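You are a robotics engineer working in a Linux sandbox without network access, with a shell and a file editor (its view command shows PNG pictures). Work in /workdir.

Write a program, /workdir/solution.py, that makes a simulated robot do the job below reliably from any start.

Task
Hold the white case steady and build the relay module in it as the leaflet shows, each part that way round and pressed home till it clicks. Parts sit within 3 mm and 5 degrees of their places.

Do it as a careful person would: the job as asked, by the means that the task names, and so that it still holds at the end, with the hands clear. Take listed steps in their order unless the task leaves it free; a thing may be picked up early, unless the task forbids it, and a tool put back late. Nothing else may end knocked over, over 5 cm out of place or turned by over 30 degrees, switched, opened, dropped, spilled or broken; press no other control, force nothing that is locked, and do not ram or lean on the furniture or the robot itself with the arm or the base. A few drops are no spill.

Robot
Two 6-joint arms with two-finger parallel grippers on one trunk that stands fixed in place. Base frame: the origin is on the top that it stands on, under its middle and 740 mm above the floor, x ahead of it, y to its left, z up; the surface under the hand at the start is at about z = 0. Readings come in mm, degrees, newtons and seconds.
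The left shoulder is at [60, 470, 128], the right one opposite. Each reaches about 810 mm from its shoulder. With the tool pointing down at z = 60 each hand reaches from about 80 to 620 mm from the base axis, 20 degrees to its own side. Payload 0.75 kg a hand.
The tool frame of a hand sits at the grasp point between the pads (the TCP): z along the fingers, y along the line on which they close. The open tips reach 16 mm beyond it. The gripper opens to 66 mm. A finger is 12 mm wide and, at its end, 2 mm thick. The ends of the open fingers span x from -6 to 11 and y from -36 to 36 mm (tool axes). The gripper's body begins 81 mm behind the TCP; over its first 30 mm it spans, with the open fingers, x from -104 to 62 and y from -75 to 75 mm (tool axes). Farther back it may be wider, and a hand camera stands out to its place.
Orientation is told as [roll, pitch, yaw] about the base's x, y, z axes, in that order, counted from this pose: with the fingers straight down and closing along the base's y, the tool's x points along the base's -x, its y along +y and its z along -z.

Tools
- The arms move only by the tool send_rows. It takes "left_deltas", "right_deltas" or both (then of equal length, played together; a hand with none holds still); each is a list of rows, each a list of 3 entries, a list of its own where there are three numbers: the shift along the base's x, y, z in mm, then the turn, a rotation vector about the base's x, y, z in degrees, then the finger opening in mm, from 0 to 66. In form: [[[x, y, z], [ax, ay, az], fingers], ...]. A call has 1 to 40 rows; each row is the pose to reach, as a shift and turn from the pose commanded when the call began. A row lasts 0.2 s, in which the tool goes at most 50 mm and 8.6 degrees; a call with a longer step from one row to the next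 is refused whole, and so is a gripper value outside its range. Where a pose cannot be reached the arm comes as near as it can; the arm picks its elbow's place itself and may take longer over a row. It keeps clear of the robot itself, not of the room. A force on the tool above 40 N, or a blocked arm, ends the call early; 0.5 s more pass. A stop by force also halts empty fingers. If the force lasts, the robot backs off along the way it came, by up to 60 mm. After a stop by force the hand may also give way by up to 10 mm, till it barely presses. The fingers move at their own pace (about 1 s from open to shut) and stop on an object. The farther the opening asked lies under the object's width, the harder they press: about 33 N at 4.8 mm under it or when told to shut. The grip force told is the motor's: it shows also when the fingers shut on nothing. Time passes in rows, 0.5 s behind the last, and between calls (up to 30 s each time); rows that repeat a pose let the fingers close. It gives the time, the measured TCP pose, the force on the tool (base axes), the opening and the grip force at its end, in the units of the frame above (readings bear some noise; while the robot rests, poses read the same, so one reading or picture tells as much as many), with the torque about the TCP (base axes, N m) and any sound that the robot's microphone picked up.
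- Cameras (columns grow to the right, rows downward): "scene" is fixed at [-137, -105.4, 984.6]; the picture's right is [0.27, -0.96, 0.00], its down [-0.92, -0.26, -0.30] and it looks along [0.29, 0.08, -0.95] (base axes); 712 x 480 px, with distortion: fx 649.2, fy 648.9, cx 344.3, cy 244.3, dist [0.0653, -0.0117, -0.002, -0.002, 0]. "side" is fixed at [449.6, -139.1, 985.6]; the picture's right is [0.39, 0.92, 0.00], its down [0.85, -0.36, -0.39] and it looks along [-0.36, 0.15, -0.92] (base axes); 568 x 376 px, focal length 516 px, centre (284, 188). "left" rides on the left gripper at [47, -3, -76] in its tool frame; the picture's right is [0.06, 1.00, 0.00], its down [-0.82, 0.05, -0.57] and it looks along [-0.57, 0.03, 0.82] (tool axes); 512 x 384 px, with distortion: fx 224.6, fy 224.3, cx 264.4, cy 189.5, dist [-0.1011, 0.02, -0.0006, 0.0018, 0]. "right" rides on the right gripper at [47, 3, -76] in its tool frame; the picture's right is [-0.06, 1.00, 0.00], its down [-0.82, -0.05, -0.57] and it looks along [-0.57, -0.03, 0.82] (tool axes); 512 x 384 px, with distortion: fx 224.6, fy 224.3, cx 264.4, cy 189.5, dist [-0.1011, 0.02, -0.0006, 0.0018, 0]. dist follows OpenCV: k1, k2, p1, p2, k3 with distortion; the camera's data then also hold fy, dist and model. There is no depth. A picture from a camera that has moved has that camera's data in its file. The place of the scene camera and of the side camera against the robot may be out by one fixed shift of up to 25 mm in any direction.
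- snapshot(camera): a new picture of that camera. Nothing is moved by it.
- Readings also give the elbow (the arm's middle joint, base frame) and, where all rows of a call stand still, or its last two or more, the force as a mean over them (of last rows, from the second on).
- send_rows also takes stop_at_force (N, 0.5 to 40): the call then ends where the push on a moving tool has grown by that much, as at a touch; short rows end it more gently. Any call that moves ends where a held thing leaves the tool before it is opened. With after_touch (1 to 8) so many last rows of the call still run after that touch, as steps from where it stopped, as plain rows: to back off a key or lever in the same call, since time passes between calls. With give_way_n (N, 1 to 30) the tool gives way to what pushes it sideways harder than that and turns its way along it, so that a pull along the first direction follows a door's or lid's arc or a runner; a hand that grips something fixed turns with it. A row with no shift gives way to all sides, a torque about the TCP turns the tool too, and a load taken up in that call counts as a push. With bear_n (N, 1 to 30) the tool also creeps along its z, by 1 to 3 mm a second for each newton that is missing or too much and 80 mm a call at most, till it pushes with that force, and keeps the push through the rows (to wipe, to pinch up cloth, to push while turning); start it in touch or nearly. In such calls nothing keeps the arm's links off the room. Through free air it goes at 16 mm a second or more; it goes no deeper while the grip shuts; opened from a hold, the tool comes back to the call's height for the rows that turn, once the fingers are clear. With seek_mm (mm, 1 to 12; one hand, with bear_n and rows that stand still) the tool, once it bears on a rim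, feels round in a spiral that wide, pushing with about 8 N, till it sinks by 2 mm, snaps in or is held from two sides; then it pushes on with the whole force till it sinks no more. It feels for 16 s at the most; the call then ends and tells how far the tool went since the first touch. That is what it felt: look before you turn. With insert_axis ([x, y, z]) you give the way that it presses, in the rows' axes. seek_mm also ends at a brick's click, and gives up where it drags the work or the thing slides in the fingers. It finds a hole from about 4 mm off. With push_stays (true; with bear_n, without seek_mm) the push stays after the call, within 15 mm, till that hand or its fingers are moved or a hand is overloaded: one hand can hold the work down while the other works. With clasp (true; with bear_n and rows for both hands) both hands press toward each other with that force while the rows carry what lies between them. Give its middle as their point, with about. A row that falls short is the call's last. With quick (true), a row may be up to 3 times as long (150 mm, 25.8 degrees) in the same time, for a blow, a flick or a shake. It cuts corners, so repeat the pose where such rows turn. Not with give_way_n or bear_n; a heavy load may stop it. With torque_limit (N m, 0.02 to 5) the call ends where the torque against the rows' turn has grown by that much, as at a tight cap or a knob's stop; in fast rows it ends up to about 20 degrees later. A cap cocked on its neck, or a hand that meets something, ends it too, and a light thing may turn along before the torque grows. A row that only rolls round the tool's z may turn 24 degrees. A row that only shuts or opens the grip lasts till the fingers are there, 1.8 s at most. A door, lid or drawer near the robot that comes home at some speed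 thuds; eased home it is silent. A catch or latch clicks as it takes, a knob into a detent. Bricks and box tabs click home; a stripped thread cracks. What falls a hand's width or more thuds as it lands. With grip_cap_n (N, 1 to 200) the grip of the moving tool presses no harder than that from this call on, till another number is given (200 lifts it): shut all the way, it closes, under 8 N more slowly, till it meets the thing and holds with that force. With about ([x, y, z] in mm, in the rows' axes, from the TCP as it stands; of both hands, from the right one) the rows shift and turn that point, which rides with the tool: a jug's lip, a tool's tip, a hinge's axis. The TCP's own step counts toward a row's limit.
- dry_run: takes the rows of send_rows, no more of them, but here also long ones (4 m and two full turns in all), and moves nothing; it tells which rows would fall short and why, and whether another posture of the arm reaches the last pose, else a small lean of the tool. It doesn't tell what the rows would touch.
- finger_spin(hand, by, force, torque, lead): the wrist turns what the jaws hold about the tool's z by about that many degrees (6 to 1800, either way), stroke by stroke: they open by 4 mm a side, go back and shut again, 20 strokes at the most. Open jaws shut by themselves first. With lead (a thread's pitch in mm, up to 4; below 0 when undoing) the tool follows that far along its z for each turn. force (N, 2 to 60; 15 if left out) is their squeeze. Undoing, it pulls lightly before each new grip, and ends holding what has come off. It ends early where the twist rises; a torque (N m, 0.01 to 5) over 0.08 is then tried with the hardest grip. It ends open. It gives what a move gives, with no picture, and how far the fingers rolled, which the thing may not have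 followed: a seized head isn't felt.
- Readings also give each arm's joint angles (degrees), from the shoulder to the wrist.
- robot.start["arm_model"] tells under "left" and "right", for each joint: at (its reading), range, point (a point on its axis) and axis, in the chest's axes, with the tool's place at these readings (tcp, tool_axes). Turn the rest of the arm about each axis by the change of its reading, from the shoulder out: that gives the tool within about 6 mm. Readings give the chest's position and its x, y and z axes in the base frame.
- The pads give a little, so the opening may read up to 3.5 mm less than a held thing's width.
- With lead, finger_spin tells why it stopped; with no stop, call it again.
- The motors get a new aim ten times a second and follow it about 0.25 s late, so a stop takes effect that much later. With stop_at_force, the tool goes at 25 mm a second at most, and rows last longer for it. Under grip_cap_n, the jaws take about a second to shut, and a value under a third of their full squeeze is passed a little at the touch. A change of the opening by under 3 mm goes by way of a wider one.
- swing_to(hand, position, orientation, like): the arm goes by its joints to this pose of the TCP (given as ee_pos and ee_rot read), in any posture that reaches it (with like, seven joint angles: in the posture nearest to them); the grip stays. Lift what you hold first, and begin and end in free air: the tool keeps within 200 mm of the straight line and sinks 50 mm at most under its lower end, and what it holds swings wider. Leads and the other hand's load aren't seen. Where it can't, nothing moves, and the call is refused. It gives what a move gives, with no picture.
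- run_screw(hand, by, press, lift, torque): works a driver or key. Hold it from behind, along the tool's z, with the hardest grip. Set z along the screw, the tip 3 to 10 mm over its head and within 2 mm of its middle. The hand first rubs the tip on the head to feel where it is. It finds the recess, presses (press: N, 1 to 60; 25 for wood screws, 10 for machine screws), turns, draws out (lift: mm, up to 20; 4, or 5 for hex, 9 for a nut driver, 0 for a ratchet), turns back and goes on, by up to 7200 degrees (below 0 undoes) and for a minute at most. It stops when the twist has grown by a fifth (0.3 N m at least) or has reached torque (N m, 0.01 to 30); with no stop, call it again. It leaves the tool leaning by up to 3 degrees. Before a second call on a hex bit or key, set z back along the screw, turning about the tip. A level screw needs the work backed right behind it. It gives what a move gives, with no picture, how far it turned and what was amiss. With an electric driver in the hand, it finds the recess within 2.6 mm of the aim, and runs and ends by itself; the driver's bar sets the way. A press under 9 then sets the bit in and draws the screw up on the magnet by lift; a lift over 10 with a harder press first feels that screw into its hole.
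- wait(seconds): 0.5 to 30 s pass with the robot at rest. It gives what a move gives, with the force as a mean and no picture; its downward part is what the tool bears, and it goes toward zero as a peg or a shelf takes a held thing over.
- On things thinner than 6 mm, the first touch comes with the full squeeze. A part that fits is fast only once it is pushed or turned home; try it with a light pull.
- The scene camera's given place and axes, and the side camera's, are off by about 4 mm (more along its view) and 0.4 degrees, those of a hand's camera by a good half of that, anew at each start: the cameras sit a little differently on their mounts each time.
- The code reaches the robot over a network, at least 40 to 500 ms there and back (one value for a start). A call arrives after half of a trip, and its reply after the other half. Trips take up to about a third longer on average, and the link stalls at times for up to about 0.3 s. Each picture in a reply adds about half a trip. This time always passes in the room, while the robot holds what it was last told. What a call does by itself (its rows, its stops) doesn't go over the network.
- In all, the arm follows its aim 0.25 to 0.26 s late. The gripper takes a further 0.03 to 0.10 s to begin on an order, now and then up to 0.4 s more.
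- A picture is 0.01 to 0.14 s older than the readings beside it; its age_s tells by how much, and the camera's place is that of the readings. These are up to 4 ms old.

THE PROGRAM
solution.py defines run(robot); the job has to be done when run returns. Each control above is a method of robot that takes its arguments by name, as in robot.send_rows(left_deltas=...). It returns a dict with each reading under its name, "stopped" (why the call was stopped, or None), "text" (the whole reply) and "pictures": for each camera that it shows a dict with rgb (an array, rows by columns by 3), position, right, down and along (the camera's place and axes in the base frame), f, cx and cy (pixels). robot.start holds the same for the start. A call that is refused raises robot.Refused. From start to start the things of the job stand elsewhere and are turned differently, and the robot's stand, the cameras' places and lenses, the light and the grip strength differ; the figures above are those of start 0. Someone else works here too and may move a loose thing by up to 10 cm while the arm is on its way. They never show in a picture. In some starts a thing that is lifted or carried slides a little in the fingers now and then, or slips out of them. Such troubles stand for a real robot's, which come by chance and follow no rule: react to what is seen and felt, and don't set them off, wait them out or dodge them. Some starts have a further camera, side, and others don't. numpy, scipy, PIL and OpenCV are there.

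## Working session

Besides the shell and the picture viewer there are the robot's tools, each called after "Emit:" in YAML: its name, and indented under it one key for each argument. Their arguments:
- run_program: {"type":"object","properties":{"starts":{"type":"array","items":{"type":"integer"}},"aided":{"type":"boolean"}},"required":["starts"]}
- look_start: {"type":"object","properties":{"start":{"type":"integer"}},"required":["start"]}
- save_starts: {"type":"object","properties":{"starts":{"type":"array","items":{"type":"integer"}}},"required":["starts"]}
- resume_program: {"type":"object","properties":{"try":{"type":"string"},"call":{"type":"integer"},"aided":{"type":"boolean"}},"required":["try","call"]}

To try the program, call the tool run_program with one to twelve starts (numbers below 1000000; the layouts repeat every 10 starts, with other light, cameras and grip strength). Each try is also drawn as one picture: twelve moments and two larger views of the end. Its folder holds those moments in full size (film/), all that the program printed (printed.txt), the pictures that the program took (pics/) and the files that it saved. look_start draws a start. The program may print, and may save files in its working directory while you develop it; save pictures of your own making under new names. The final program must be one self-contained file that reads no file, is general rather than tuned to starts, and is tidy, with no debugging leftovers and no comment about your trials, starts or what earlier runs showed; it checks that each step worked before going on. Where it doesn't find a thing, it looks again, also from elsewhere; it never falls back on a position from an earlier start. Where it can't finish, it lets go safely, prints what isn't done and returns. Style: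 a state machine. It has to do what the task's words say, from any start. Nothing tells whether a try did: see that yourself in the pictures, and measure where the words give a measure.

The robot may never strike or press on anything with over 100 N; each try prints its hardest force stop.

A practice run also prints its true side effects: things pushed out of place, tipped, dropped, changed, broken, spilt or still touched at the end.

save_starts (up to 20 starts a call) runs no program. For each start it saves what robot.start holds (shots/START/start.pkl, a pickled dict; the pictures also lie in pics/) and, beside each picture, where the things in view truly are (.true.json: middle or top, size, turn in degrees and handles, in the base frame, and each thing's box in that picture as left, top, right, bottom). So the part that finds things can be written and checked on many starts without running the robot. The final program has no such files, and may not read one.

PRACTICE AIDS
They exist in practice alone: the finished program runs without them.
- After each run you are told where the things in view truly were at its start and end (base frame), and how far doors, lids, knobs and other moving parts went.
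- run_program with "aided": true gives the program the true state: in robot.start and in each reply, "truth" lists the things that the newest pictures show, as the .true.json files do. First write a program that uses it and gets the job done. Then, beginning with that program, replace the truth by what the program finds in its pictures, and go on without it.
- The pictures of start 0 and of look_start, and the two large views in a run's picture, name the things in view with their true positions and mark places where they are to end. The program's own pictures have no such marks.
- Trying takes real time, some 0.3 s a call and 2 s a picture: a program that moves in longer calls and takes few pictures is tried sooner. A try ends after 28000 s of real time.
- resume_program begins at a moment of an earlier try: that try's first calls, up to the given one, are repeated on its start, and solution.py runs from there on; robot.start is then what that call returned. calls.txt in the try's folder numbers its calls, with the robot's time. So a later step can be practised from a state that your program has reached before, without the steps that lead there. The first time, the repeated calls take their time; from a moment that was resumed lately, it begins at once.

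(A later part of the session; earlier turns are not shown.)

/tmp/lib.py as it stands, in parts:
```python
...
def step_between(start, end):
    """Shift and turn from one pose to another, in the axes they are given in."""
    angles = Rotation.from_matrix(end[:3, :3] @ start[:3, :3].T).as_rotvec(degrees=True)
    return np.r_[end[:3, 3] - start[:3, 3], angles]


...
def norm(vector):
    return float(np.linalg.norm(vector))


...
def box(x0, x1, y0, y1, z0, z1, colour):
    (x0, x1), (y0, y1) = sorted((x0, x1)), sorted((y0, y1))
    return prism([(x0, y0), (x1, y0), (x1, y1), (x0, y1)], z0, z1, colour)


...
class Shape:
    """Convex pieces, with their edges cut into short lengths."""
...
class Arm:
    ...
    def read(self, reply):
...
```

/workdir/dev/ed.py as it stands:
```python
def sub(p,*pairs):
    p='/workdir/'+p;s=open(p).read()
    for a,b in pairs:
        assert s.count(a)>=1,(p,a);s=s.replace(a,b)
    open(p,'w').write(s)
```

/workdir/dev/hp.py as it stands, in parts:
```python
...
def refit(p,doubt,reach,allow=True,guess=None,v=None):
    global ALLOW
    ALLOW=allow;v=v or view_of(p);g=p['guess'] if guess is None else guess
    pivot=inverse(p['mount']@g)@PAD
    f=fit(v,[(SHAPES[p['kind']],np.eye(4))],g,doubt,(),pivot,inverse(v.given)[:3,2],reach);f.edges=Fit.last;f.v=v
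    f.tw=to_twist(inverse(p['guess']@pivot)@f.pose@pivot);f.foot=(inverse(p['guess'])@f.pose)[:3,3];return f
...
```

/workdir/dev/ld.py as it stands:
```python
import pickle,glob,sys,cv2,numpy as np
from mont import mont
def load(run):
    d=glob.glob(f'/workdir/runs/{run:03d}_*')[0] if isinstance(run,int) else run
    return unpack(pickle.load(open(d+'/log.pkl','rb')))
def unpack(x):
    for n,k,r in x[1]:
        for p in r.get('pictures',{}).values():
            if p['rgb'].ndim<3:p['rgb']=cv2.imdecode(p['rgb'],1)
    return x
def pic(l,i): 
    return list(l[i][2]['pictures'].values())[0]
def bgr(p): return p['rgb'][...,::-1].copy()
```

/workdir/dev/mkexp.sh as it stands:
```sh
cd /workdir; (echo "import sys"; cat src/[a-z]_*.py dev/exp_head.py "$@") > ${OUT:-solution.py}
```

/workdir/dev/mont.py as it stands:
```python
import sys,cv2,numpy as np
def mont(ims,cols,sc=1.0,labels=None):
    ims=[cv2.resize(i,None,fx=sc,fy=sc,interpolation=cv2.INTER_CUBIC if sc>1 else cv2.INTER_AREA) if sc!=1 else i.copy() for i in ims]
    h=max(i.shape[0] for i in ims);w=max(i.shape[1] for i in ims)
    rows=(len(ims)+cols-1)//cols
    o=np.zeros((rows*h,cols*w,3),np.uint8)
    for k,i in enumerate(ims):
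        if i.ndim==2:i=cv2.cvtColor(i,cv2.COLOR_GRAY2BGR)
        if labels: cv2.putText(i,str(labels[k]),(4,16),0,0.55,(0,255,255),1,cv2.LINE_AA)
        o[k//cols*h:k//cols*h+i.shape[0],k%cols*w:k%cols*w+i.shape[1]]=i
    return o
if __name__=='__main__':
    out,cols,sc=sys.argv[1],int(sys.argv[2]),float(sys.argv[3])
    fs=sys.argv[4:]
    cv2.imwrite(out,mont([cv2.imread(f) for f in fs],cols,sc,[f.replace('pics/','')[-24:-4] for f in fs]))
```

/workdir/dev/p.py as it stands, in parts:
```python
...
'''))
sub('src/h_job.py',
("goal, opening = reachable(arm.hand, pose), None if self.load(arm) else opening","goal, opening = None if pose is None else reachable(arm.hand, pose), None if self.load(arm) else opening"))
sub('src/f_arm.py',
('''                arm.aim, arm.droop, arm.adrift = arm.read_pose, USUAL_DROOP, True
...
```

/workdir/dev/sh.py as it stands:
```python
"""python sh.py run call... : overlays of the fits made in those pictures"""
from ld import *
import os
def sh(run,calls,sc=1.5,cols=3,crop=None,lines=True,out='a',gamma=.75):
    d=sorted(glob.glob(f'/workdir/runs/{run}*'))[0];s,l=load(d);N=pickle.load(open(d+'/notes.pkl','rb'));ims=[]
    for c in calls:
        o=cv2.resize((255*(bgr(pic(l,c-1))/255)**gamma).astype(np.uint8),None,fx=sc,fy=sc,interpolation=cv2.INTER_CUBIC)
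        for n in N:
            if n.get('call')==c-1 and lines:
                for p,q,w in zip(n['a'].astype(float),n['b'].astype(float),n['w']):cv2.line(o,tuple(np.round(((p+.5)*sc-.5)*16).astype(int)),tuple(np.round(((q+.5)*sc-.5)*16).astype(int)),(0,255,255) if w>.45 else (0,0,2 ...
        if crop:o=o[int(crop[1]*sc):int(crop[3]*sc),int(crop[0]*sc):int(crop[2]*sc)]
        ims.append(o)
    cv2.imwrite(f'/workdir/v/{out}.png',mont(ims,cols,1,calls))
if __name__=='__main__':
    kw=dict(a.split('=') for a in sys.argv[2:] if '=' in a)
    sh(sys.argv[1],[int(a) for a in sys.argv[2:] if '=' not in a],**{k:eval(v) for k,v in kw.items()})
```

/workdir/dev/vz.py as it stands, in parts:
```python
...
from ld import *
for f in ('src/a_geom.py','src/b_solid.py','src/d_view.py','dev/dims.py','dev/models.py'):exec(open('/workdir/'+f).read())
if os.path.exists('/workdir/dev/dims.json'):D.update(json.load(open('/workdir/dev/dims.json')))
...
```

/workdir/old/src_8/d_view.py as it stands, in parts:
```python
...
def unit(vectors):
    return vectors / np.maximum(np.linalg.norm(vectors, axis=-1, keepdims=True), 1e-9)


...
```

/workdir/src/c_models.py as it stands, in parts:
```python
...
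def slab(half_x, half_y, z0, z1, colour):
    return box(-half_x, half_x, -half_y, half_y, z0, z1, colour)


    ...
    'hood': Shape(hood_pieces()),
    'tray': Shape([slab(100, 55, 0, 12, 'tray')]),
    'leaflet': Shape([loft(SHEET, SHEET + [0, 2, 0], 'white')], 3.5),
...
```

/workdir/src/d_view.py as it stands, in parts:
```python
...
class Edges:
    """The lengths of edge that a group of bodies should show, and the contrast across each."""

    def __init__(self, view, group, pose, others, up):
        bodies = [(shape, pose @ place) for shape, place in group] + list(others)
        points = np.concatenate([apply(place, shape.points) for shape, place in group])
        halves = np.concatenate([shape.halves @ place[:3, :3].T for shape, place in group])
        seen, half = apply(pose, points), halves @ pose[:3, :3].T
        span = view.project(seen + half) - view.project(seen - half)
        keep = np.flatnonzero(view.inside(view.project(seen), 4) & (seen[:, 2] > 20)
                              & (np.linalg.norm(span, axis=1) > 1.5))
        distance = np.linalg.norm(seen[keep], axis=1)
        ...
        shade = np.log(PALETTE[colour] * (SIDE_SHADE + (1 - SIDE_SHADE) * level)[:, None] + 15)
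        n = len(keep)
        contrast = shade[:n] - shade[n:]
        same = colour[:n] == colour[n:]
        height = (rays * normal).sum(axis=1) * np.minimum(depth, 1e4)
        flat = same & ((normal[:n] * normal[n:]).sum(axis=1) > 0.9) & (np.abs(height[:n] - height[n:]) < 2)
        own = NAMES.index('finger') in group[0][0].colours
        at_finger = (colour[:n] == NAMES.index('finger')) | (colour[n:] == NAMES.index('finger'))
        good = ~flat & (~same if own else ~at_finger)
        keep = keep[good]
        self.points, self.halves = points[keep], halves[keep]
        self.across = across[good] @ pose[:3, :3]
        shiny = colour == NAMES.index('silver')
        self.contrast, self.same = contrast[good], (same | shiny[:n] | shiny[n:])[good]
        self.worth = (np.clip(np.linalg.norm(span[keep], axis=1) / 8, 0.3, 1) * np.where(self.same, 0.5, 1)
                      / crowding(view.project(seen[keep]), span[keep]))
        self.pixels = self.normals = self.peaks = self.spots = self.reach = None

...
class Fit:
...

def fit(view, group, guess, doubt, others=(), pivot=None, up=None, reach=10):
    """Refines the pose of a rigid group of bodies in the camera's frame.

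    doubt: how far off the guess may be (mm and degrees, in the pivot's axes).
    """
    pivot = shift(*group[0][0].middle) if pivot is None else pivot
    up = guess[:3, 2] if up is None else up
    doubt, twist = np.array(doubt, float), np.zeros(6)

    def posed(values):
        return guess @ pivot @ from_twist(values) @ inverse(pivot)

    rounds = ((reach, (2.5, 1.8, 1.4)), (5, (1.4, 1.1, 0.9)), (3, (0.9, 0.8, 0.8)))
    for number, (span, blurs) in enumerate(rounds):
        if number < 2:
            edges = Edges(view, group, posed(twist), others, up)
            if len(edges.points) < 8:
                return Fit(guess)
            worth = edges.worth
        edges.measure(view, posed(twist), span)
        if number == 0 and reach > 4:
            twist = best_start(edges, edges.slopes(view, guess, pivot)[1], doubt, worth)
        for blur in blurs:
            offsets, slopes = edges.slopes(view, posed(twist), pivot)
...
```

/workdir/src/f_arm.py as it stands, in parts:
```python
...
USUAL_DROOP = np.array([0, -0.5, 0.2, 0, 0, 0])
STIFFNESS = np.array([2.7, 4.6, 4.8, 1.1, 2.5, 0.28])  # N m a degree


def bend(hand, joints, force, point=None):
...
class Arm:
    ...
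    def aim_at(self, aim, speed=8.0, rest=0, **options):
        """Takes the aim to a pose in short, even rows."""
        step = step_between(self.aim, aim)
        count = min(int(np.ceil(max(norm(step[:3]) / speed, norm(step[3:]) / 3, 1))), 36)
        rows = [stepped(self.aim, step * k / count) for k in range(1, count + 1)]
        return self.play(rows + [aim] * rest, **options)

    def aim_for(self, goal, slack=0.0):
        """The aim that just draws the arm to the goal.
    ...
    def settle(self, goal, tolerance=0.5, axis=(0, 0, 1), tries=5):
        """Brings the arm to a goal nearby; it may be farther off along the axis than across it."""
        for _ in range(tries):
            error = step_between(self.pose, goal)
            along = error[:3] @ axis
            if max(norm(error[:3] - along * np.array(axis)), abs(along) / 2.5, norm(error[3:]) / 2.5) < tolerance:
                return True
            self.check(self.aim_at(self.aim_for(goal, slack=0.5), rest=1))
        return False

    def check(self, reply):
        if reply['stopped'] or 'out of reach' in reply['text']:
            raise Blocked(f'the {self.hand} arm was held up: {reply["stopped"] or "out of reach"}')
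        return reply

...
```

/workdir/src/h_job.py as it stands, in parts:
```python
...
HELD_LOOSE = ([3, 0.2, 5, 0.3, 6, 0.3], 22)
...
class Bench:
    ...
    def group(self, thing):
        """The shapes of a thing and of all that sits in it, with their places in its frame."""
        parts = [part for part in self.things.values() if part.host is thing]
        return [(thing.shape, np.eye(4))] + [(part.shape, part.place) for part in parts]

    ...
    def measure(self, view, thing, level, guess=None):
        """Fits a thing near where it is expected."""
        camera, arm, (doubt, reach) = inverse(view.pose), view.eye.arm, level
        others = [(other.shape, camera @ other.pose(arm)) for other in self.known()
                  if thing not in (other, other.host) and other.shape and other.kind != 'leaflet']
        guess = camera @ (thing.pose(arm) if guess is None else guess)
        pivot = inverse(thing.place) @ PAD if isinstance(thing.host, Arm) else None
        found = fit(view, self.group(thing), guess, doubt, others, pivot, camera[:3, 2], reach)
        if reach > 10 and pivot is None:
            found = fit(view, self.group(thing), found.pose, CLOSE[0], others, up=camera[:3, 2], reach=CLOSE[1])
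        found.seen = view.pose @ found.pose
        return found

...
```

```bash
cd /workdir/dev; grep "^   " ../runs/046_start71/trace.txt | awk '$2>=68 && $2<=105' | cut -c1-150; python - <<'E'
from ld import *
s,l=load('/workdir/runs/046_start71')
for c in list(range(69,92)):
    n,k,r=l[c-1]
    print(c,n,len(k.get('left_deltas',k.get('right_deltas',[]))),list(k)[:1],r.get('left_ee_pos'),r.get('left_ee_rot'),r.get('left_contact_force'),r.get('left_opening'),r.get('left_joint angles'))
E
timeout 100 python sh.py 046_start71 79 81 sc=1.5 cols=2; grep -h -B1 "out of reach\|stopped" ../runs/046_start7[67]/trace.txt | grep -v "first touch" | cut -c1-200
```

```text
   see 68 case sup 0.80 n 850 [-0.3 -0.3 -0.4 -0.  -0.7  0.2] tilt 0.6 z 1.9
   see 68 board sup 0.78 n 616 [ 0.1 -0.   0.6 -0.2 -0.2 -0.1] tilt 0.7 z 10.5
   rate 77 left case q 0.62 sup 0.83 at [107.  19.  -0.] -93 tilt 0.5
   see 79 case sup 0.74 n 297 [ 0.6 -0.5 -0.   0.1 -0.2  0. ] tilt 0.8 z -0.0
   rate 97 left case q 0.60 sup 0.83 at [107.  14.  -0.] -93 tilt 0.3
   rate 97 left case q 0.59 sup 0.83 at [107.  14.  -0.] -93 tilt 0.4
   rate 97 left case q 0.60 sup 0.83 at [107.  14.  -0.] -93 tilt 0.3
   see 99 case sup 0.79 n 343 [ 0.1  0.4  1.  -0.1 -0.3  0.2] tilt 0.6 z 0.5
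69 send_rows 15 ['left_deltas'] [288.3, 301.0, 222.0] [2.0, -1.1, -43.8] [6.7, -5.2, 3.5] 66.0 [37.8, -15.1, 0.0, 107.3, -1.9, 86.5, -5.9]
70 send_rows 1 ['right_deltas'] [287.9, 301.5, 221.7] [2.1, -1.0, -43.9] [6.5, -6.4, 2.1] 66.0 [37.8, -15.1, 0.0, 107.4, -1.9, 86.5, -6.0]
71 send_rows 1 ['right_deltas'] [287.7, 301.9, 221.7] [2.1, -1.0, -43.9] [5.1, -4.9, 2.8] 66.0 [37.8, -15.2, 0.0, 107.5, -1.9, 86.5, -6.0]
72 send_rows 6 ['right_deltas'] [287.4, 302.2, 221.5] [2.1, -0.9, -43.8] [4.8, -5.6, 0.7] 66.0 [37.8, -15.2, 0.0, 107.5, -2.0, 86.6, -6.0]
73 send_rows 3 ['right_deltas'] [287.2, 302.4, 221.4] [2.1, -0.9, -43.8] [3.8, -3.7, 0.2] 66.0 [37.8, -15.3, 0.0, 107.6, -2.0, 86.6, -6.0]
74 swing_to 0 ['hand'] [287.1, 302.6, 221.4] [2.1, -0.9, -43.8] [5.0, -3.0, 1.2] 66.0 [37.8, -15.3, 0.0, 107.6, -2.0, 86.6, -6.0]
75 send_rows 12 ['right_deltas'] [286.8, 303.0, 221.4] [2.1, -0.9, -43.8] [3.1, -3.2, -0.2] 66.0 [37.8, -15.4, 0.0, 107.7, -2.0, 86.6, -6.0]
76 send_rows 25 ['left_deltas'] [119.0, 137.5, 79.9] [-1.5, 28.0, 85.6] [1.0, -1.0, 4.8] 66.0 [75.6, -10.4, 0.0, 136.7, 16.0, 27.4, 149.0]
77 snapshot 0 ['camera'] None None None None None
78 send_rows 6 ['left_deltas'] [111.7, 115.8, 34.2] [-0.4, 27.9, 86.3] [-0.7, 6.5, 1.5] 43.9 [77.8, 0.1, 0.0, 136.3, 23.3, 17.9, 143.6]
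79 snapshot 0 ['camera'] None None None None None
80 send_rows 2 ['left_deltas'] [111.0, 112.7, 36.0] [-0.1, 28.8, 86.5] [0.1, 2.0, 1.6] 43.9 [77.8, 0.1, 0.0, 136.2, 25.7, 17.4, 141.4]
81 send_rows 5 ['left_deltas'] [111.8, 110.5, 24.4] [-0.8, 29.3, 85.8] [1.6, 1.1, 11.2] 44.2 [77.9, 2.3, 0.0, 136.9, 30.5, 14.2, 136.0]
82 send_rows 2 ['left_deltas'] [111.6, 109.9, 24.2] [-0.5, 29.7, 86.2] [0.7, 5.2, 19.0] 43.9 [77.8, 2.4, 0.0, 137.0, 32.4, 13.8, 134.4]
83 send_rows 2 ['left_deltas'] [111.6, 110.0, 24.1] [-0.4, 29.6, 87.0] [1.7, 8.6, 30.5] 44.4 [78.1, 2.4, 0.0, 137.0, 31.0, 13.5, 136.6]
84 send_rows 2 ['left_deltas'] [111.4, 109.8, 24.1] [-0.5, 29.8, 86.5] [2.7, 6.7, 31.5] 43.9 [77.9, 2.4, 0.0, 137.1, 32.6, 13.5, 134.5]
85 send_rows 1 ['left_deltas'] [110.2, 110.8, 20.6] [-0.4, 29.4, 86.3] [-1.8, -0.5, -2.2] 42.7 [78.1, 2.9, 0.0, 137.2, 32.9, 13.5, 134.1]
86 wait 0 ['seconds'] [110.4, 110.6, 20.9] [-0.4, 29.4, 86.3] [-1.3, -0.4, -2.4] 42.7 [78.0, 2.9, 0.0, 137.1, 32.8, 13.5, 134.2]
87 send_rows 1 ['left_deltas'] [110.7, 110.7, 21.1] [-0.3, 29.4, 86.2] [0.4, -3.8, 0.1] 23.5 [77.9, 2.8, 0.0, 137.1, 33.1, 13.6, 133.7]
88 send_rows 1 ['left_deltas'] [111.1, 111.1, 21.0] [-0.2, 29.3, 86.7] [1.4, -4.6, -3.4] 37.7 [77.9, 2.8, 0.0, 137.1, 32.3, 13.6, 134.9]
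89 send_rows 6 ['left_deltas'] [113.2, 110.8, 71.9] [-0.5, 29.6, 86.6] [-0.8, 0.1, -7.5] 37.7 [77.7, -5.2, 0.0, 133.7, 18.0, 23.8, 149.6]
90 send_rows 1 ['right_deltas'] [113.3, 110.5, 72.4] [-0.6, 29.6, 86.6] [-1.1, -0.9, -5.5] 37.7 [77.6, -5.2, 0.0, 133.6, 18.0, 23.8, 149.6]
91 send_rows 1 ['right_deltas'] [113.4, 110.2, 73.0] [-0.6, 29.7, 86.6] [-1.1, -0.9, -6.4] 37.7 [77.6, -5.3, 0.0, 133.5, 18.0, 23.8, 149.6]
  offset 91 4.8 [-0.7  0.9  0. ] [ 0.4  0.4 -0.2] F [-0.2 -2.4 10.1] case [183.3  35.8  -1.3] -65.8 [ 0.8 -1.4 -0.4]
--
  offset 119 4.5 [-0.4  1.   0. ] [0.3 0.3 0.1] F [-1.6 -2.6 11.3] case [183.9  36.2  -0.9] -65.6 [0.  0.1 1.7]
--
  offset 247 3.8 [0.1 1.2 0. ] [ 0.4  0.3 -0.2] F [-1.1 -4.9 13.3] case [183.8  34.4  -1.3] -65.2 [-0.1  0.2  1. ]
--
  offset 275 4.4 [-0.1  0.1  0. ] [0.5 0.4 0. ] F [ 1.8  3.9 12.7] case [184.1  34.3  -1.2] -65.1 [ 0.4 -0.2 -0.7]
--
   rate 595 right plug 3 q 0.22 sup 0.32 at [   7. -299.   -7.] -6 tilt 1.6
  ! 596 ["right hand out of reach, approached as far as the arm can: row 4 (row 4: the arm would meet the robot's body; short by 4.0 mm and 0.0 degrees)"]
RELAY: the right arm was held up: out of reach
--
  offset 187 4.7 [-0.  -1.4  0. ] [-0.3  0.3 -0.1] F [ 0.2  1.9 12.8] case [172.8  45.2  -0.5] -115.3 [-0.5  0.3 -5.1]
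--
  offset 217 4.3 [-0.4 -0.   0. ] [-0.1  0.6  0.1] F [-0.1  2.5 13.9] case [172.9  45.9  -0.5] -115.4 [ 1.4  0.9 -3.8]
--
   rate 589 left plug 4 q 0.32 sup 0.55 at [ 65. -48. -11.] -172 tilt 0.6
  ! 590 ["left hand out of reach, approached as far as the arm can: row 5 (row 5: the arm would meet the robot's body; short by 5.0 mm and 1.0 degrees)"]
RELAY: the left arm was held up: out of reachTraceback (most recent call last):
  File "/workdir/dev/sh.py", line 16, in <module>
    sh(sys.argv[1],[int(a) for a in sys.argv[2:] if '=' not in a],**{k:eval(v) for k,v in kw.items()})
    ~~^^^^^^^^^^^^^^^^^^^^^^^^^^^^^^^^^^^^^^^^^^^^^^^^^^^^^^^^^^^^^^^^^^^^^^^^^^^^^^^^^^^^^^^^^^^^^^^^
  File "/workdir/dev/sh.py", line 7, in sh
    o=cv2.resize((255*(bgr(pic(l,c-1))/255)**gamma).astype(np.uint8),None,fx=sc,fy=sc,interpolation=cv2.INTER_CUBIC)
                           ~~~^^^^^^^
  File "/workdir/dev/ld.py", line 12, in pic
    return list(l[i][2]['pictures'].values())[0]
           ~~~~~~~~~~~~~~~~~~~~~~~~~~~~~~~~~~^^^
IndexError: list index out of range
```

```bash
cd /workdir/dev; cat ed.py plan_test.py; cd ..; python - <<'E'
import sys;sys.path.insert(0,'dev')
from ed import sub
sub('src/c_models.py',("Shape([slab(100, 55, 0, 12, 'tray')])","Shape([box(-99.8, 100.6, -54.1, 58.1, 0, 11.6, 'tray')])"))
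sub('src/d_view.py',
("def __init__(self, view, group, pose, others, up):","def __init__(self, view, group, pose, others, up, is_held=False):"),
("""        good = ~flat & (~same if own else ~at_finger)
""","""        good = ~flat & (~same if own else ~at_finger | (is_held & (np.abs(contrast).max(axis=1) > 1)))
"""),
("def fit(view, group, guess, doubt, others=(), pivot=None, up=None, reach=10):","def fit(view, group, guess, doubt, others=(), pivot=None, up=None, reach=10, is_held=False):"),
("""    doubt: how far off the guess may be (mm and degrees, in the pivot's axes).
""","""    doubt: how far off the guess may be (mm and degrees, in the pivot's axes).
    is_held: whether edges that are seen against a finger count too.
"""),
("edges = Edges(view, group, posed(twist), others, up)","edges = Edges(view, group, posed(twist), others, up, is_held)"))
sub('src/h_job.py',
("found = fit(view, self.group(thing), guess, doubt, others, pivot, camera[:3, 2], reach)","found = fit(view, self.group(thing), guess, doubt, others, pivot, camera[:3, 2], reach, level is HELD_LOOSE)"))
sub('src/f_arm.py',
("""        \"\"\"Brings the arm to a goal nearby; it may be farther off along the axis than across it.\"\"\"
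        for _ in range(tries):
            error = step_between(self.pose, goal)
            along = error[:3] @ axis
            if max(norm(error[:3] - along * np.array(axis)), abs(along) / 2.5, norm(error[3:]) / 2.5) < tolerance:
                return True
            self.check(self.aim_at(self.aim_for(goal, slack=0.5), rest=1))
        return False
""","""        \"\"\"Brings the arm to a goal nearby, unless something is in the way; along the axis it may be farther off.\"\"\"
        for _ in range(tries):
            error = step_between(self.pose, goal)
            along = error[:3] @ axis
            off = max(norm(error[:3] - along * np.array(axis)), abs(along) / 2.5, norm(error[3:]) / 2.5)
            if off < tolerance or self.force @ unit(error[:3]) < -MOST_FRICTION:
                break
            self.check(self.aim_at(self.aim_for(goal, slack=0.5), rest=1))
"""),
("STIFFNESS = np.array([2.7, 4.6, 4.8, 1.1, 2.5, 0.28])  # N m a degree\n","STIFFNESS = np.array([2.7, 4.6, 4.8, 1.1, 2.5, 0.28])  # N m a degree\nMOST_FRICTION = 18.0  # N that the joints' friction can feign\n"))
E
grep -n "settle(" src/*.py; cd dev; cat > q.py <<'E'
import glob,pickle,numpy as np
F=[]
for d in sorted(glob.glob('/workdir/runs/046*')):
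    s,l=pickle.load(open(d+'/log.pkl','rb'))
    for c,(n,k,r) in enumerate(l):
        for h in('left','right'):
            if n=='send_rows' and len(k)==1 and h+'_deltas' in k and r[h+'_ee_pos'][2]>30:
                f=np.array(r.get(h+'_mean force',r[h+'_contact_force']))
                if np.linalg.norm(f)>17 and np.linalg.norm(f[:2])>16:F.append((d[-2:],c+1,h,len(k[h+'_deltas']),f.tolist(),r[h+'_ee_pos'],r[h+'_joint angles'][3]))
print(len(F))
for f in F[:40]:print(f)
E
timeout 200 python q.py
```

```text
def sub(p,*pairs):
    p='/workdir/'+p;s=open(p).read()
    for a,b in pairs:
        assert s.count(a)>=1,(p,a);s=s.replace(a,b)
    open(p,'w').write(s)
exec(open('plan_lib.py').read())
def may(arm,pose,op):
    B=placed(pose,hand_balls(op));a=np.linalg.norm(B[:,:2]-shoulder(arm.hand)[:2],axis=1)-104;b=B[:,2]-79
    return (np.hypot(np.maximum(a,0),np.maximum(b,0))-B[:,3]).min()>10 and ball_gaps(B,POST_BALLS[:2]).min()>12
Arm.may_reach=may
for st in eval(sys.argv[1]):
    job=mk(st);out=[];t0=time.time();job.berth=job.case.pose().copy()
    while len(job.done)<14:
        try:s=Job.__dict__['on_choose'].__closure__[0].cell_contents(job)
        except Trouble as t:out.append(str(t));break
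        if s is State.MAKE_ROOM:out.append(f'ROOM{job.target[1].thing.name[:4]} {step_between(job.berth if job.target[1].thing is job.case else job.target[1].thing.place,job.target[0])[[0,1,5]].round()} {job.target[1].hand} {job.target[1].score:.0f}');job.target[1].thing.place=job.target[0];job.slides+=1;job.hold=None
        elif s is State.RELAY:p,h,pl=job.target;out.append(f'R{"h" if h else to_twist(pl)[[0,1,5]].round()}{p.score:.0f}');p.thing.put(h,pl);job.relays+=1;job.hold=None
        else:
            P=job.plan;out.append((f'{job.step.name[:3]} {P.score:.0f}' if job.step.kind in('plug','board','hood') or P.score<9 else '')+(f'[{desc(P.take.grasp)} {desc(P.hold.grasp)} e{reachable(P.take.hand,job.case.pose()@job.step.home@P.take.grasp)[2]:.0f}]' if job.step.is_sideways else '')+('' if P.hold is job.hold else 'H'));job.hold=P.hold;job.part.put(job.case,job.step.home);job.done[job.step.name]=job.part;job.link.clicks+=1;job.pops_before[job.step.name]=0;job.slides=job.relays=0
    print(st,' '.join(out),f'{time.time()-t0:.0f}s',flush=True)
src/f_arm.py:132:    def settle(self, goal, tolerance=0.5, axis=(0, 0, 1), tries=5):
src/j_work.py:35:            arm.settle(above(thing.pose(arm) @ grasp, height), 1.5, tries=2)
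src/j_work.py:39:        arm.settle(thing.pose(arm) @ grasp, 0.8, tries=3)
src/j_work.py:94:        arm.settle(goal(6), 1.5, tries=2)
src/j_work.py:151:            arm.settle(self.aligned(step, part, step.depth + 3), 0.5, self.push_axis(step), tries=3)
src/j_work.py:221:                arm.settle(goal, 2.0, tries=3)
52
('70', 691, 'right', 10, [5.0, 16.9, -1.2], [220.9, 62.9, 33.0], 55.2)
('71', 777, 'left', 5, [-2.1, -19.8, 0.2], [-6.4, -146.4, 31.2], 30.9)
('71', 779, 'left', 2, [-1.3, -17.9, 5.6], [-5.9, -145.8, 31.4], 31.9)
('71', 845, 'left', 4, [6.5, -17.7, -0.6], [249.5, -45.1, 32.2], 56.0)
('71', 846, 'left', 2, [6.7, -16.4, -1.0], [249.2, -45.2, 33.8], 56.2)
('71', 850, 'left', 2, [-6.2, 15.8, -1.5], [249.0, -46.0, 34.2], 55.8)
('71', 871, 'left', 6, [7.8, -17.2, -0.8], [245.6, -43.6, 34.7], 57.6)
('72', 494, 'left', 5, [-2.1, -18.4, -0.7], [134.0, -76.6, 30.5], 52.8)
('72', 563, 'left', 6, [9.7, -14.7, -1.6], [260.6, -39.2, 32.3], 57.6)
('72', 620, 'right', 9, [7.3, 15.6, 0.1], [244.2, 46.0, 36.0], 59.8)
('73', 347, 'left', 29, [-10.0, 17.9, -6.8], [295.3, 27.1, 162.9], 30.9)
('73', 397, 'left', 29, [-8.9, 16.8, -6.6], [295.2, 27.9, 164.4], 31.2)
('73', 445, 'left', 29, [-9.9, 17.1, -6.3], [295.4, 27.6, 164.2], 31.2)
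('73', 495, 'left', 29, [-9.6, 17.6, -6.4], [295.7, 28.6, 163.1], 32.0)
('73', 545, 'left', 29, [-8.7, 16.4, -5.3], [295.9, 28.4, 163.2], 32.0)
('74', 690, 'right', 4, [5.7, 16.0, -1.5], [232.4, 69.6, 36.2], 50.4)
('74', 694, 'right', 2, [-6.0, -16.0, -1.1], [233.6, 69.6, 42.3], 49.1)
('74', 699, 'right', 4, [-5.0, -16.5, -1.8], [231.9, 71.5, 44.5], 48.3)
('74', 700, 'right', 3, [5.6, 16.1, -0.3], [231.5, 69.3, 36.6], 50.0)
('74', 704, 'right', 4, [-6.1, -16.6, -2.6], [232.8, 71.1, 44.8], 48.8)
('74', 706, 'right', 3, [5.2, 17.2, 0.2], [232.6, 68.4, 39.7], 49.7)
('74', 711, 'right', 4, [-6.1, -16.7, -2.1], [233.7, 72.6, 44.0], 48.6)
('74', 712, 'right', 3, [5.7, 16.3, -0.7], [232.7, 69.3, 39.2], 49.5)
('74', 718, 'right', 10, [8.4, 18.4, -0.8], [230.2, 66.0, 36.9], 51.7)
('74', 723, 'right', 2, [6.4, 18.4, -1.4], [231.2, 68.1, 42.7], 51.3)
('74', 726, 'right', 12, [7.8, 18.1, -1.0], [229.3, 69.0, 45.5], 51.5)
('74', 728, 'right', 8, [-6.4, -17.0, -2.2], [237.2, 73.3, 47.1], 47.9)
('74', 730, 'right', 3, [7.1, 18.2, 0.3], [230.9, 68.6, 39.5], 50.4)
('74', 731, 'right', 2, [5.3, 17.8, -0.1], [232.5, 70.1, 45.8], 51.0)
('74', 734, 'right', 4, [6.0, 18.6, -0.7], [230.9, 66.7, 38.5], 51.4)
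('74', 750, 'right', 6, [8.1, 18.2, 0.0], [229.9, 67.0, 41.7], 52.3)
('75', 565, 'left', 9, [8.5, -15.6, -0.7], [216.0, -19.8, 30.5], 58.7)
('76', 148, 'right', 3, [-3.6, -19.4, 8.0], [180.4, 50.6, 49.5], 90.7)
('76', 149, 'right', 3, [-1.3, -18.0, 5.4], [179.6, 52.1, 49.1], 90.5)
('76', 155, 'right', 4, [0.3, -18.9, -2.1], [177.3, 58.8, 52.0], 83.6)
('76', 764, 'right', 10, [8.7, 17.7, -1.7], [240.8, 43.3, 40.4], 57.2)
('76', 774, 'right', 6, [6.5, 16.3, -2.2], [240.8, 41.3, 36.4], 57.6)
('77', 492, 'right', 2, [-0.1, 17.8, -1.7], [133.2, 69.8, 42.6], 51.8)
('77', 510, 'right', 10, [-0.7, 17.2, -0.5], [137.6, 65.1, 38.9], 53.4)
('77', 516, 'right', 2, [0.4, 17.1, -1.4], [134.8, 66.7, 40.5], 53.3)
```

```bash
cd /workdir; python - <<'E'
import sys;sys.path.insert(0,'dev')
from ed import sub
sub('src/f_arm.py',
("unless something is in the way; along the axis it may be farther off.","unless it comes down on something; along the axis it may be farther off."),
("self.force @ unit(error[:3]) < -MOST_FRICTION","self.force[2] > BORNE"),
("MOST_FRICTION = 18.0  # N that the joints' friction can feign","BORNE = 15.0  # N upward: more than the joints' friction can feign"))
E
grep -v "^   rate" runs/046_start76/trace.txt | awk '/CK 13[0-9] /{p=1} /CK 16[0-9] /{p=0} p' | cut -c1-170; grep -v "^   " runs/046_start74/trace.txt | awk '/CK 6[6-9][0-9] /{p=1} p' | cut -c1-170 | head -60;  grep -v "^   rate" runs/046_start75/trace.txt | grep -B8 -A3 "ALIGN: the" | cut -c1-170
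```

```text
CK 134 (134) ALIGN blue relay 2 370s
   see 136 blue relay 2 sup 0.64 n 42 [ 0.1 -0.  -0.1 -0.   0.1 -0. ] tilt 0.9 z 56.3
   see 138 blue relay 2 sup 0.60 n 42 [ 0.2 -0.  -0.2 -0.   0.  -0. ] tilt 0.7 z 26.5
   see 138 case sup 0.75 n 421 [ 0.1  0.  -0.1  0.1 -0.1  0.2] tilt 0.3 z -1.1
  offset 138 15.2 [-2.1 -0.2  0. ] [-0.1  0.4  0.1] F [-0.4  2.   2.8] case [183.9  36.   -1.1] -65.4 [0.4 0.7 0.1]
   see 142 blue relay 2 sup 0.56 n 42 [ 0.1 -0.  -0.  -0.  -0.   0. ] tilt 0.9 z 22.9
   see 142 case sup 0.76 n 420 [-0.1  0.1  0.   0.  -0.1  0. ] tilt 0.2 z -1.0
  offset 142 11.5 [-2.1  0.6  0. ] [0.4 0.6 0. ] F [ 0.  -2.1 11.5] case [183.9  36.1  -1. ] -65.4 [ 0.4 -0.2 -0.7]
   see 146 blue relay 2 sup 0.54 n 42 [ 0.1 -0.  -0.1 -0.  -0.  -0. ] tilt 0.3 z 22.8
   see 146 blue relay 2 sup 0.78 n 42 [  0.7  -0.    1.5   0.  -15.8  -0. ] tilt 15.8 z 25.0
   see 146 case sup 0.74 n 406 [ 0.1 -0.3 -0.2 -0.  -0.1  0.1] tilt 0.2 z -1.2
  offset 146 13.7 [ 6.1 -0.1  0. ] [ -0.3 -16.    0.1] F [-3.3 -7.4 11.3] case [183.6  35.9  -1.2] -65.3 [ 0.3  1.1 -0.4]
  ! 147 ['heard: snap']
   see 150 blue relay 2 sup 0.66 n 32 [ 0.2 -0.  -0.3 -0.  -0.  -0. ] tilt 0.6 z 15.4
   see 150 case sup 0.75 n 362 [-0.2  0.3  0.5  0.1  0.  -0.2] tilt 0.2 z -0.7
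  offset 150 3.9 [ 3.4 -0.2  0. ] [-0.6 -0.4 -0. ] F [ -1.3 -18.    5.4] case [183.9  36.3  -0.7] -65.5 [-1.9  4.   4. ]
   see 154 blue relay 2 sup 0.40 n 33 [ 0. -0. -0. -0.  0. -0.] tilt 0.1 z 16.4
   see 154 blue relay 2 sup 0.94 n 34 [ 1.  -0.1 -1.5 -0.   7.8 -0. ] tilt 7.8 z 15.1
   see 154 case sup 0.75 n 361 [-0.1  0.3  0.1 -0.1 -0.  -0. ] tilt 0.2 z -0.6
  offset 154 3.3 [-0.3 -0.2  0. ] [-0.1  7.6  0.3] F [ 5.4 -4.7 -3. ] case [184.2  36.4  -0.6] -65.5 [-1.4  6.   3.7]
   see 158 blue relay 2 sup 0.70 n 42 [ 0.1 -0.  -0.1 -0.  -0.  -0. ] tilt 0.4 z 18.4
   see 158 case sup 0.64 n 372 [-0.8 -1.4  3.6  0.2 -0.4 -0.2] tilt 0.4 z 3.0
  offset 158 3.2 [-0.3 -0.3  0. ] [-0.6  0.3  0.2] F [ 4.3  4.  -8.8] case [182.6  36.6   3. ] -65.7 [-2.8  1.6  1.9]
CK 158 (158) PRESS blue relay 2 412s
  offset 158 3.2 [-0.3 -0.3  0. ] [-0.6  0.3  0.2] F [ 4.3  4.  -8.8] case [182.6  36.6   3. ] -65.7 [-2.8  1.6  1.9]
CK 159 (159) RELEASE blue relay 2 414s
   see 163 case sup 0.76 n 309 [ 0.2  0.3 -3.7  0.   0.5  0. ] tilt 0.4 z -0.6
   see 163 blue relay 2 sup 0.95 n 46 [-0.5 -0.1  1.7  0.1 -0.8 -0. ] tilt 0.6 z 13.6
CK 673 (673) PICK back left plug 1627s
CK 685 (685) ALIGN back left plug 1665s
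  offset 689 15.7 [-4.1  0.   1.2] [-0.3  0.2  0. ] F [ -5.4 -16.1  -0.7] case [178.6  14.9  -0.7] -74.9 [ 0.2 -0.6  0.2]
  offset 693 11.5 [1.  0.  0.7] [-0.4  0.   0.1] F [-3.4 -7.9 -0.5] case [178.2  14.9  -0.5] -75.0 [ 0.2 -0.8  0.1]
  offset 697 10.2 [ 1.4  0.  -5.8] [-0.3 -0.1  0.2] F [ 0.9  6.5 -3.1] case [178.3  14.8  -0.2] -74.9 [ 0.5 -1.1 -0.5]
  offset 701 9.7 [ 0.5  0.  -4.9] [-0.3 -0.1  0.3] F [ 5.6 16.1 -0.3] case [178.3  14.8  -0.3] -75.0 [ 0.7 -1.3  0.7]
  offset 705 11.5 [-1.3  0.   3. ] [-0.2  0.2  0.2] F [ -6.1 -16.6  -2.6] case [178.3  14.8  -0.2] -74.9 [ 0.5 -0.2  0.3]
  offset 709 10.5 [ 1.3  0.  -3.4] [-0.2 -0.3  0.2] F [ 5.6 12.5  0.5] case [178.4  14.8  -0.3] -74.9 [ 0.5 -0.1 -0.1]
  offset 713 10.8 [ 0.5  0.  -2.8] [-0.3 -0.3  0.1] F [ 5.7 16.3 -0.7] case [178.4  14.6   0.1] -74.9 [ 0.7 -0.2 -0.5]
  offset 717 10.9 [ 0.4  0.  -1.5] [-0.4 -0.3  0.1] F [-1.6 -5.5  0.6] case [178.3  14.7   0.1] -74.9 [ 0.7  0.  -4.7]
CK 717 (717) PRESS back left plug 1766s
  offset 717 10.9 [ 0.4  0.  -1.5] [-0.4 -0.3  0.1] F [-1.6 -5.5  0.6] case [178.3  14.7   0.1] -74.9 [ 0.7  0.  -4.7]
  offset 719 8.8 [ 3.1  0.  -5.2] [-0.1 -0.5  0.1] F [ 8.4 18.4 -0.8] case [177.3  14.4   0.3] -75.1 [-0.8 -0.4 -5.1]
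  offset 721 14.9 [ 2.1  0.  -4.6] [-0.4 -0.6 -0.1] F [ -3.8 -10.5  -0.1] case [177.2  14.2   0. ] -75.2 [ 0.6 -0.3 -4.1]
  offset 725 10.9 [-0.3  0.  -0.2] [0.2 0.6 0.4] F [-2.3 -5.4  0.1] case [177.3  14.    0.3] -75.2 [ 0.3  0.5 -4.2]
  offset 727 8.8 [-0.9  0.   3. ] [0.6 0.3 0.2] F [ 7.8 18.1 -1. ] case [177.4  14.2   0.5] -75.1 [ 0.  -0.6 -4.7]
  offset 729 17.3 [-3.2  0.   4.6] [0.3 0.5 0.1] F [ -6.4 -17.   -2.2] case [177.4  14.1   0.2] -75.2 [-0.9  0.7 -3.8]
  offset 733 11.6 [-0.7  0.  -0.7] [ 0.   0.1 -0.1] F [ -5.2 -14.5  -1.3] case [177.4  14.1   0.3] -75.2 [-0.1 -0.6 -4.3]
  offset 737 12.0 [-1.8  0.   0.9] [ 0.1  0.5 -0.1] F [-2.7 -7.  -3.2] case [177.5  14.    0.3] -75.1 [-1.5 -1.6 -4.5]
  offset 741 12.6 [-1.6  0.   4.6] [ 0.   0.5 -0.1] F [-0.1  0.4 -0.2] case [177.8  14.1   0.4] -75.2 [-0.2 -0.8 -4.2]
  offset 745 10.3 [ 1.1  0.  -2.3] [-0.3 -0.3 -0.1] F [-2.1 -6.7  0.2] case [177.6  14.1   0.6] -75.1 [-0.7 -0.6 -3.5]
  offset 749 10.9 [ 0.5  0.  -0.2] [-0.1 -0.2 -0.1] F [ 1.3  3.6 -4. ] case [177.6  13.9   0.8] -75.1 [ 0.5 -0.7 -3.9]
  offset 751 8.5 [ 0.9  0.  -1. ] [ 0.2  0.  -0.3] F [ 8.1 18.2  0. ] case [177.7  13.9   0.6] -75.1 [-0.1  0.  -3. ]
  offset 751 8.5 [ 0.9  0.  -1. ] [ 0.2  0.  -0.3] F [ 8.1 18.2  0. ] case [177.7  13.9   0.6] -75.1 [-0.1  0.  -3. ]
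  offset 753 6.6 [ 0.3  0.  -1. ] [0.2 0.  0. ] F [ 7.6  6.5 -3.1] case [177.6  14.2   0.7] -75.2 [-7.3 -1.7 -1.1]
  offset 755 4.9 [ 0.1  0.  -1. ] [0.1 0.1 0.3] F [15.1 18.8  0.3] case [178.   14.5   0.8] -75.4 [-7.6 -3.2 -4.1]
  ! 756 ['heard: snap']
  offset 757 1.1 [-0.3  0.  -0.9] [0.1 0.  0.4] F [14.8 14.   0.1] case [178.4  14.6   0.4] -75.7 [-10.8  -1.1  -4.9]
CK 759 (759) RELEASE back left plug 1895s
CK 762 (762) CHOOSE back left plug 1904s
  plan 6 take 12 plug 4 y-90p-0 hold 13 y0p-54 x (-89.3, 0)
CK 762 (762) FINISH  1904s
 chart [ 0.6  0.9 -0.  -3.   1.3  0.6  0.8  0.8 -0.5 -2.8  1.2 -1.8] [-14.2   9.8   5.1] [('tray', 191, -255, -79), ('case', 177, 15, -75), ('leaflet', 416, 59, -97)]
The module is built.
real 1927s cpu 90s
  plan 9 take 16 plug 4 y-90p-0 hold 13 y0p-54 x (-89.3, 0)
CK 577 (577) HOLD back left plug 1551s
   see 587 case sup 0.88 n 132 [-0.1  0.1  0.1 -0.  -0.2  0.2] tilt 0.3 z -1.0
CK 591 (591) PICK back left plug 1596s
   see 595 plug 4 sup 0.92 n 85 [ 0.3 -1.3 -3.9 -0.1  0.  -1. ] tilt 2.4 z -2.3
   see 603 plug 4 sup 0.81 n 77 [-0.1 -0.  -0.6 -0.   0.   0.1] tilt 2.6 z 44.5
CK 603 (603) ALIGN back left plug 1650s
   see 605 plug 4 sup 0.82 n 77 [-0.  -0.1  0.   0.   0.   0. ] tilt 0.6 z 50.5
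ALIGN: the case is not where it was
CK 605 (605) RECOVER back left plug 1685s
  offset 607 18.0 [ 0.8  0.  36.3] [ 0.  -0.1 -0.2] F [-3.1 -9.  -2.1] case [161.1  10.1  -0.1] -90.9 [-1.2  2.2  3. ]
CK 608 (608) CHOOSE back left plug 1699s
```

```bash
cd /workdir/dev; OUT=/tmp/lib.py sh mkexp.sh; sed -i 's/^src=.*/src=open("\/tmp\/lib.py").read()/; s/inverse(v.given)\[:3,2\],reach)/inverse(v.given)[:3,2],reach,allow)/' hp.py; cat > q.py <<'E'
exec(open('hp.py').read())
import collections
n=collections.Counter()
for d in D:
    if not d['fresh']:continue
    p=d['pics'][0];n[d['kind']]+=1
    if p['support']>.75:continue
    f=refit(p,HELD_LOOSE[0],HELD_LOOSE[1]);n[d['kind'],'tried']+=1
    if f.support>p['support']+.1:print(d['run'],d['ck'],d['name'],f"{p['support']:.2f} -> {f.support:.2f}",f.tw[[0,2,4]],d['ok'],d['seek'])
print(n)
E
timeout 570 python q.py
```

```text
040_start50 267 radio 0.68 -> 0.84 [-0.4  0.6  2.9] True []
040_start52 283 radio 0.25 -> 0.86 [-0.1 10.6 -1.6] True []
040_start52 428 front left plug 0.65 -> 0.77 [-3.   3.8 -0. ] False []
040_start54 189 orange relay 2 0.72 -> 0.84 [-0.9  2.8 -0.9] True []
040_start54 213 converter 0.60 -> 0.74 [-1.   1.3  1.9] True []
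040_start54 276 radio 0.73 -> 0.88 [-0.4  0.   2.3] True []
040_start56 257 radio 0.74 -> 0.89 [-0.2  0.4  2.9] True []
040_start57 455 front left plug 0.61 -> 0.76 [-1.7  0.9  2.9] True []
040_start59 290 radio 0.73 -> 0.89 [-1.   0.7  2.7] True []
043_start60 253 radio 0.73 -> 0.85 [-0.7  1.1  2.6] True []
043_start61 276 converter 0.61 -> 0.75 [-0.6  0.8 -0.5] True [(0.2, -0.3, -5.5)]
043_start62 237 orange relay 2 0.74 -> 0.85 [-1.3  2.2 -1.6] True []
043_start63 421 front left plug 0.59 -> 0.72 [ 0.4 -1.2 -3.7] True []
043_start64 217 converter 0.67 -> 0.77 [-1.1  0.8  1.4] True [(0.2, 0.0, -4.9)]
043_start64 269 radio 0.71 -> 0.85 [-0.9  0.8  3. ] True []
043_start66 305 radio 0.74 -> 0.89 [-0.6  0.5  2.7] True []
043_start67 242 converter 0.65 -> 0.77 [-0.1  0.4 -1.4] True []
046_start70 291 radio 0.72 -> 0.82 [-0.5  0.9  2.7] True []
046_start70 522 front right plug 0.61 -> 0.74 [-1.1  0.5  4.1] True []
046_start73 187 orange relay 2 0.68 -> 0.89 [-2.4  4.6 -1.3] False [(0.2, -3.1, 0.3)]
046_start74 273 radio 0.71 -> 0.83 [-1.   0.7  2.2] True []
046_start74 328 hood 0.13 -> 0.62 [-4.2 21.1 -2.3] True [(1.9, -4.2, -2.2)]
046_start74 535 front right plug 0.63 -> 0.74 [-1.7  0.8  2.8] True []
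046_start75 176 orange relay 2 0.67 -> 0.87 [-0.4  2.9 -1.1] True []
046_start75 564 back right plug 0.65 -> 0.76 [-1.4  0.7  4.5] True []
046_start76 158 blue relay 2 0.66 -> 0.88 [ 0.5  4.6 -2.5] True []
046_start77 215 orange relay 2 0.74 -> 0.84 [-1.9  3.3 -0.6] True [(-0.1, 0.2, -4.1)]
046_start78 195 converter 0.63 -> 0.78 [-0.6  5.7 -2.4] True []
Counter({'plug': 97, 'orange': 59, ('plug', 'tried'): 59, 'blue': 58, 'board': 29, 'converter': 28, 'fuse': 28, 'radio': 28, 'hood': 28, 'display': 26, ('converter', 'tried'): 23, ('radio', 'tried'): 10, ('board', 'tried'): 8, ('orange', 'tried'): 5, ('blue', 'tried'): 3, ('display', 'tried'): 1, ('hood', 'tried'): 1})
```

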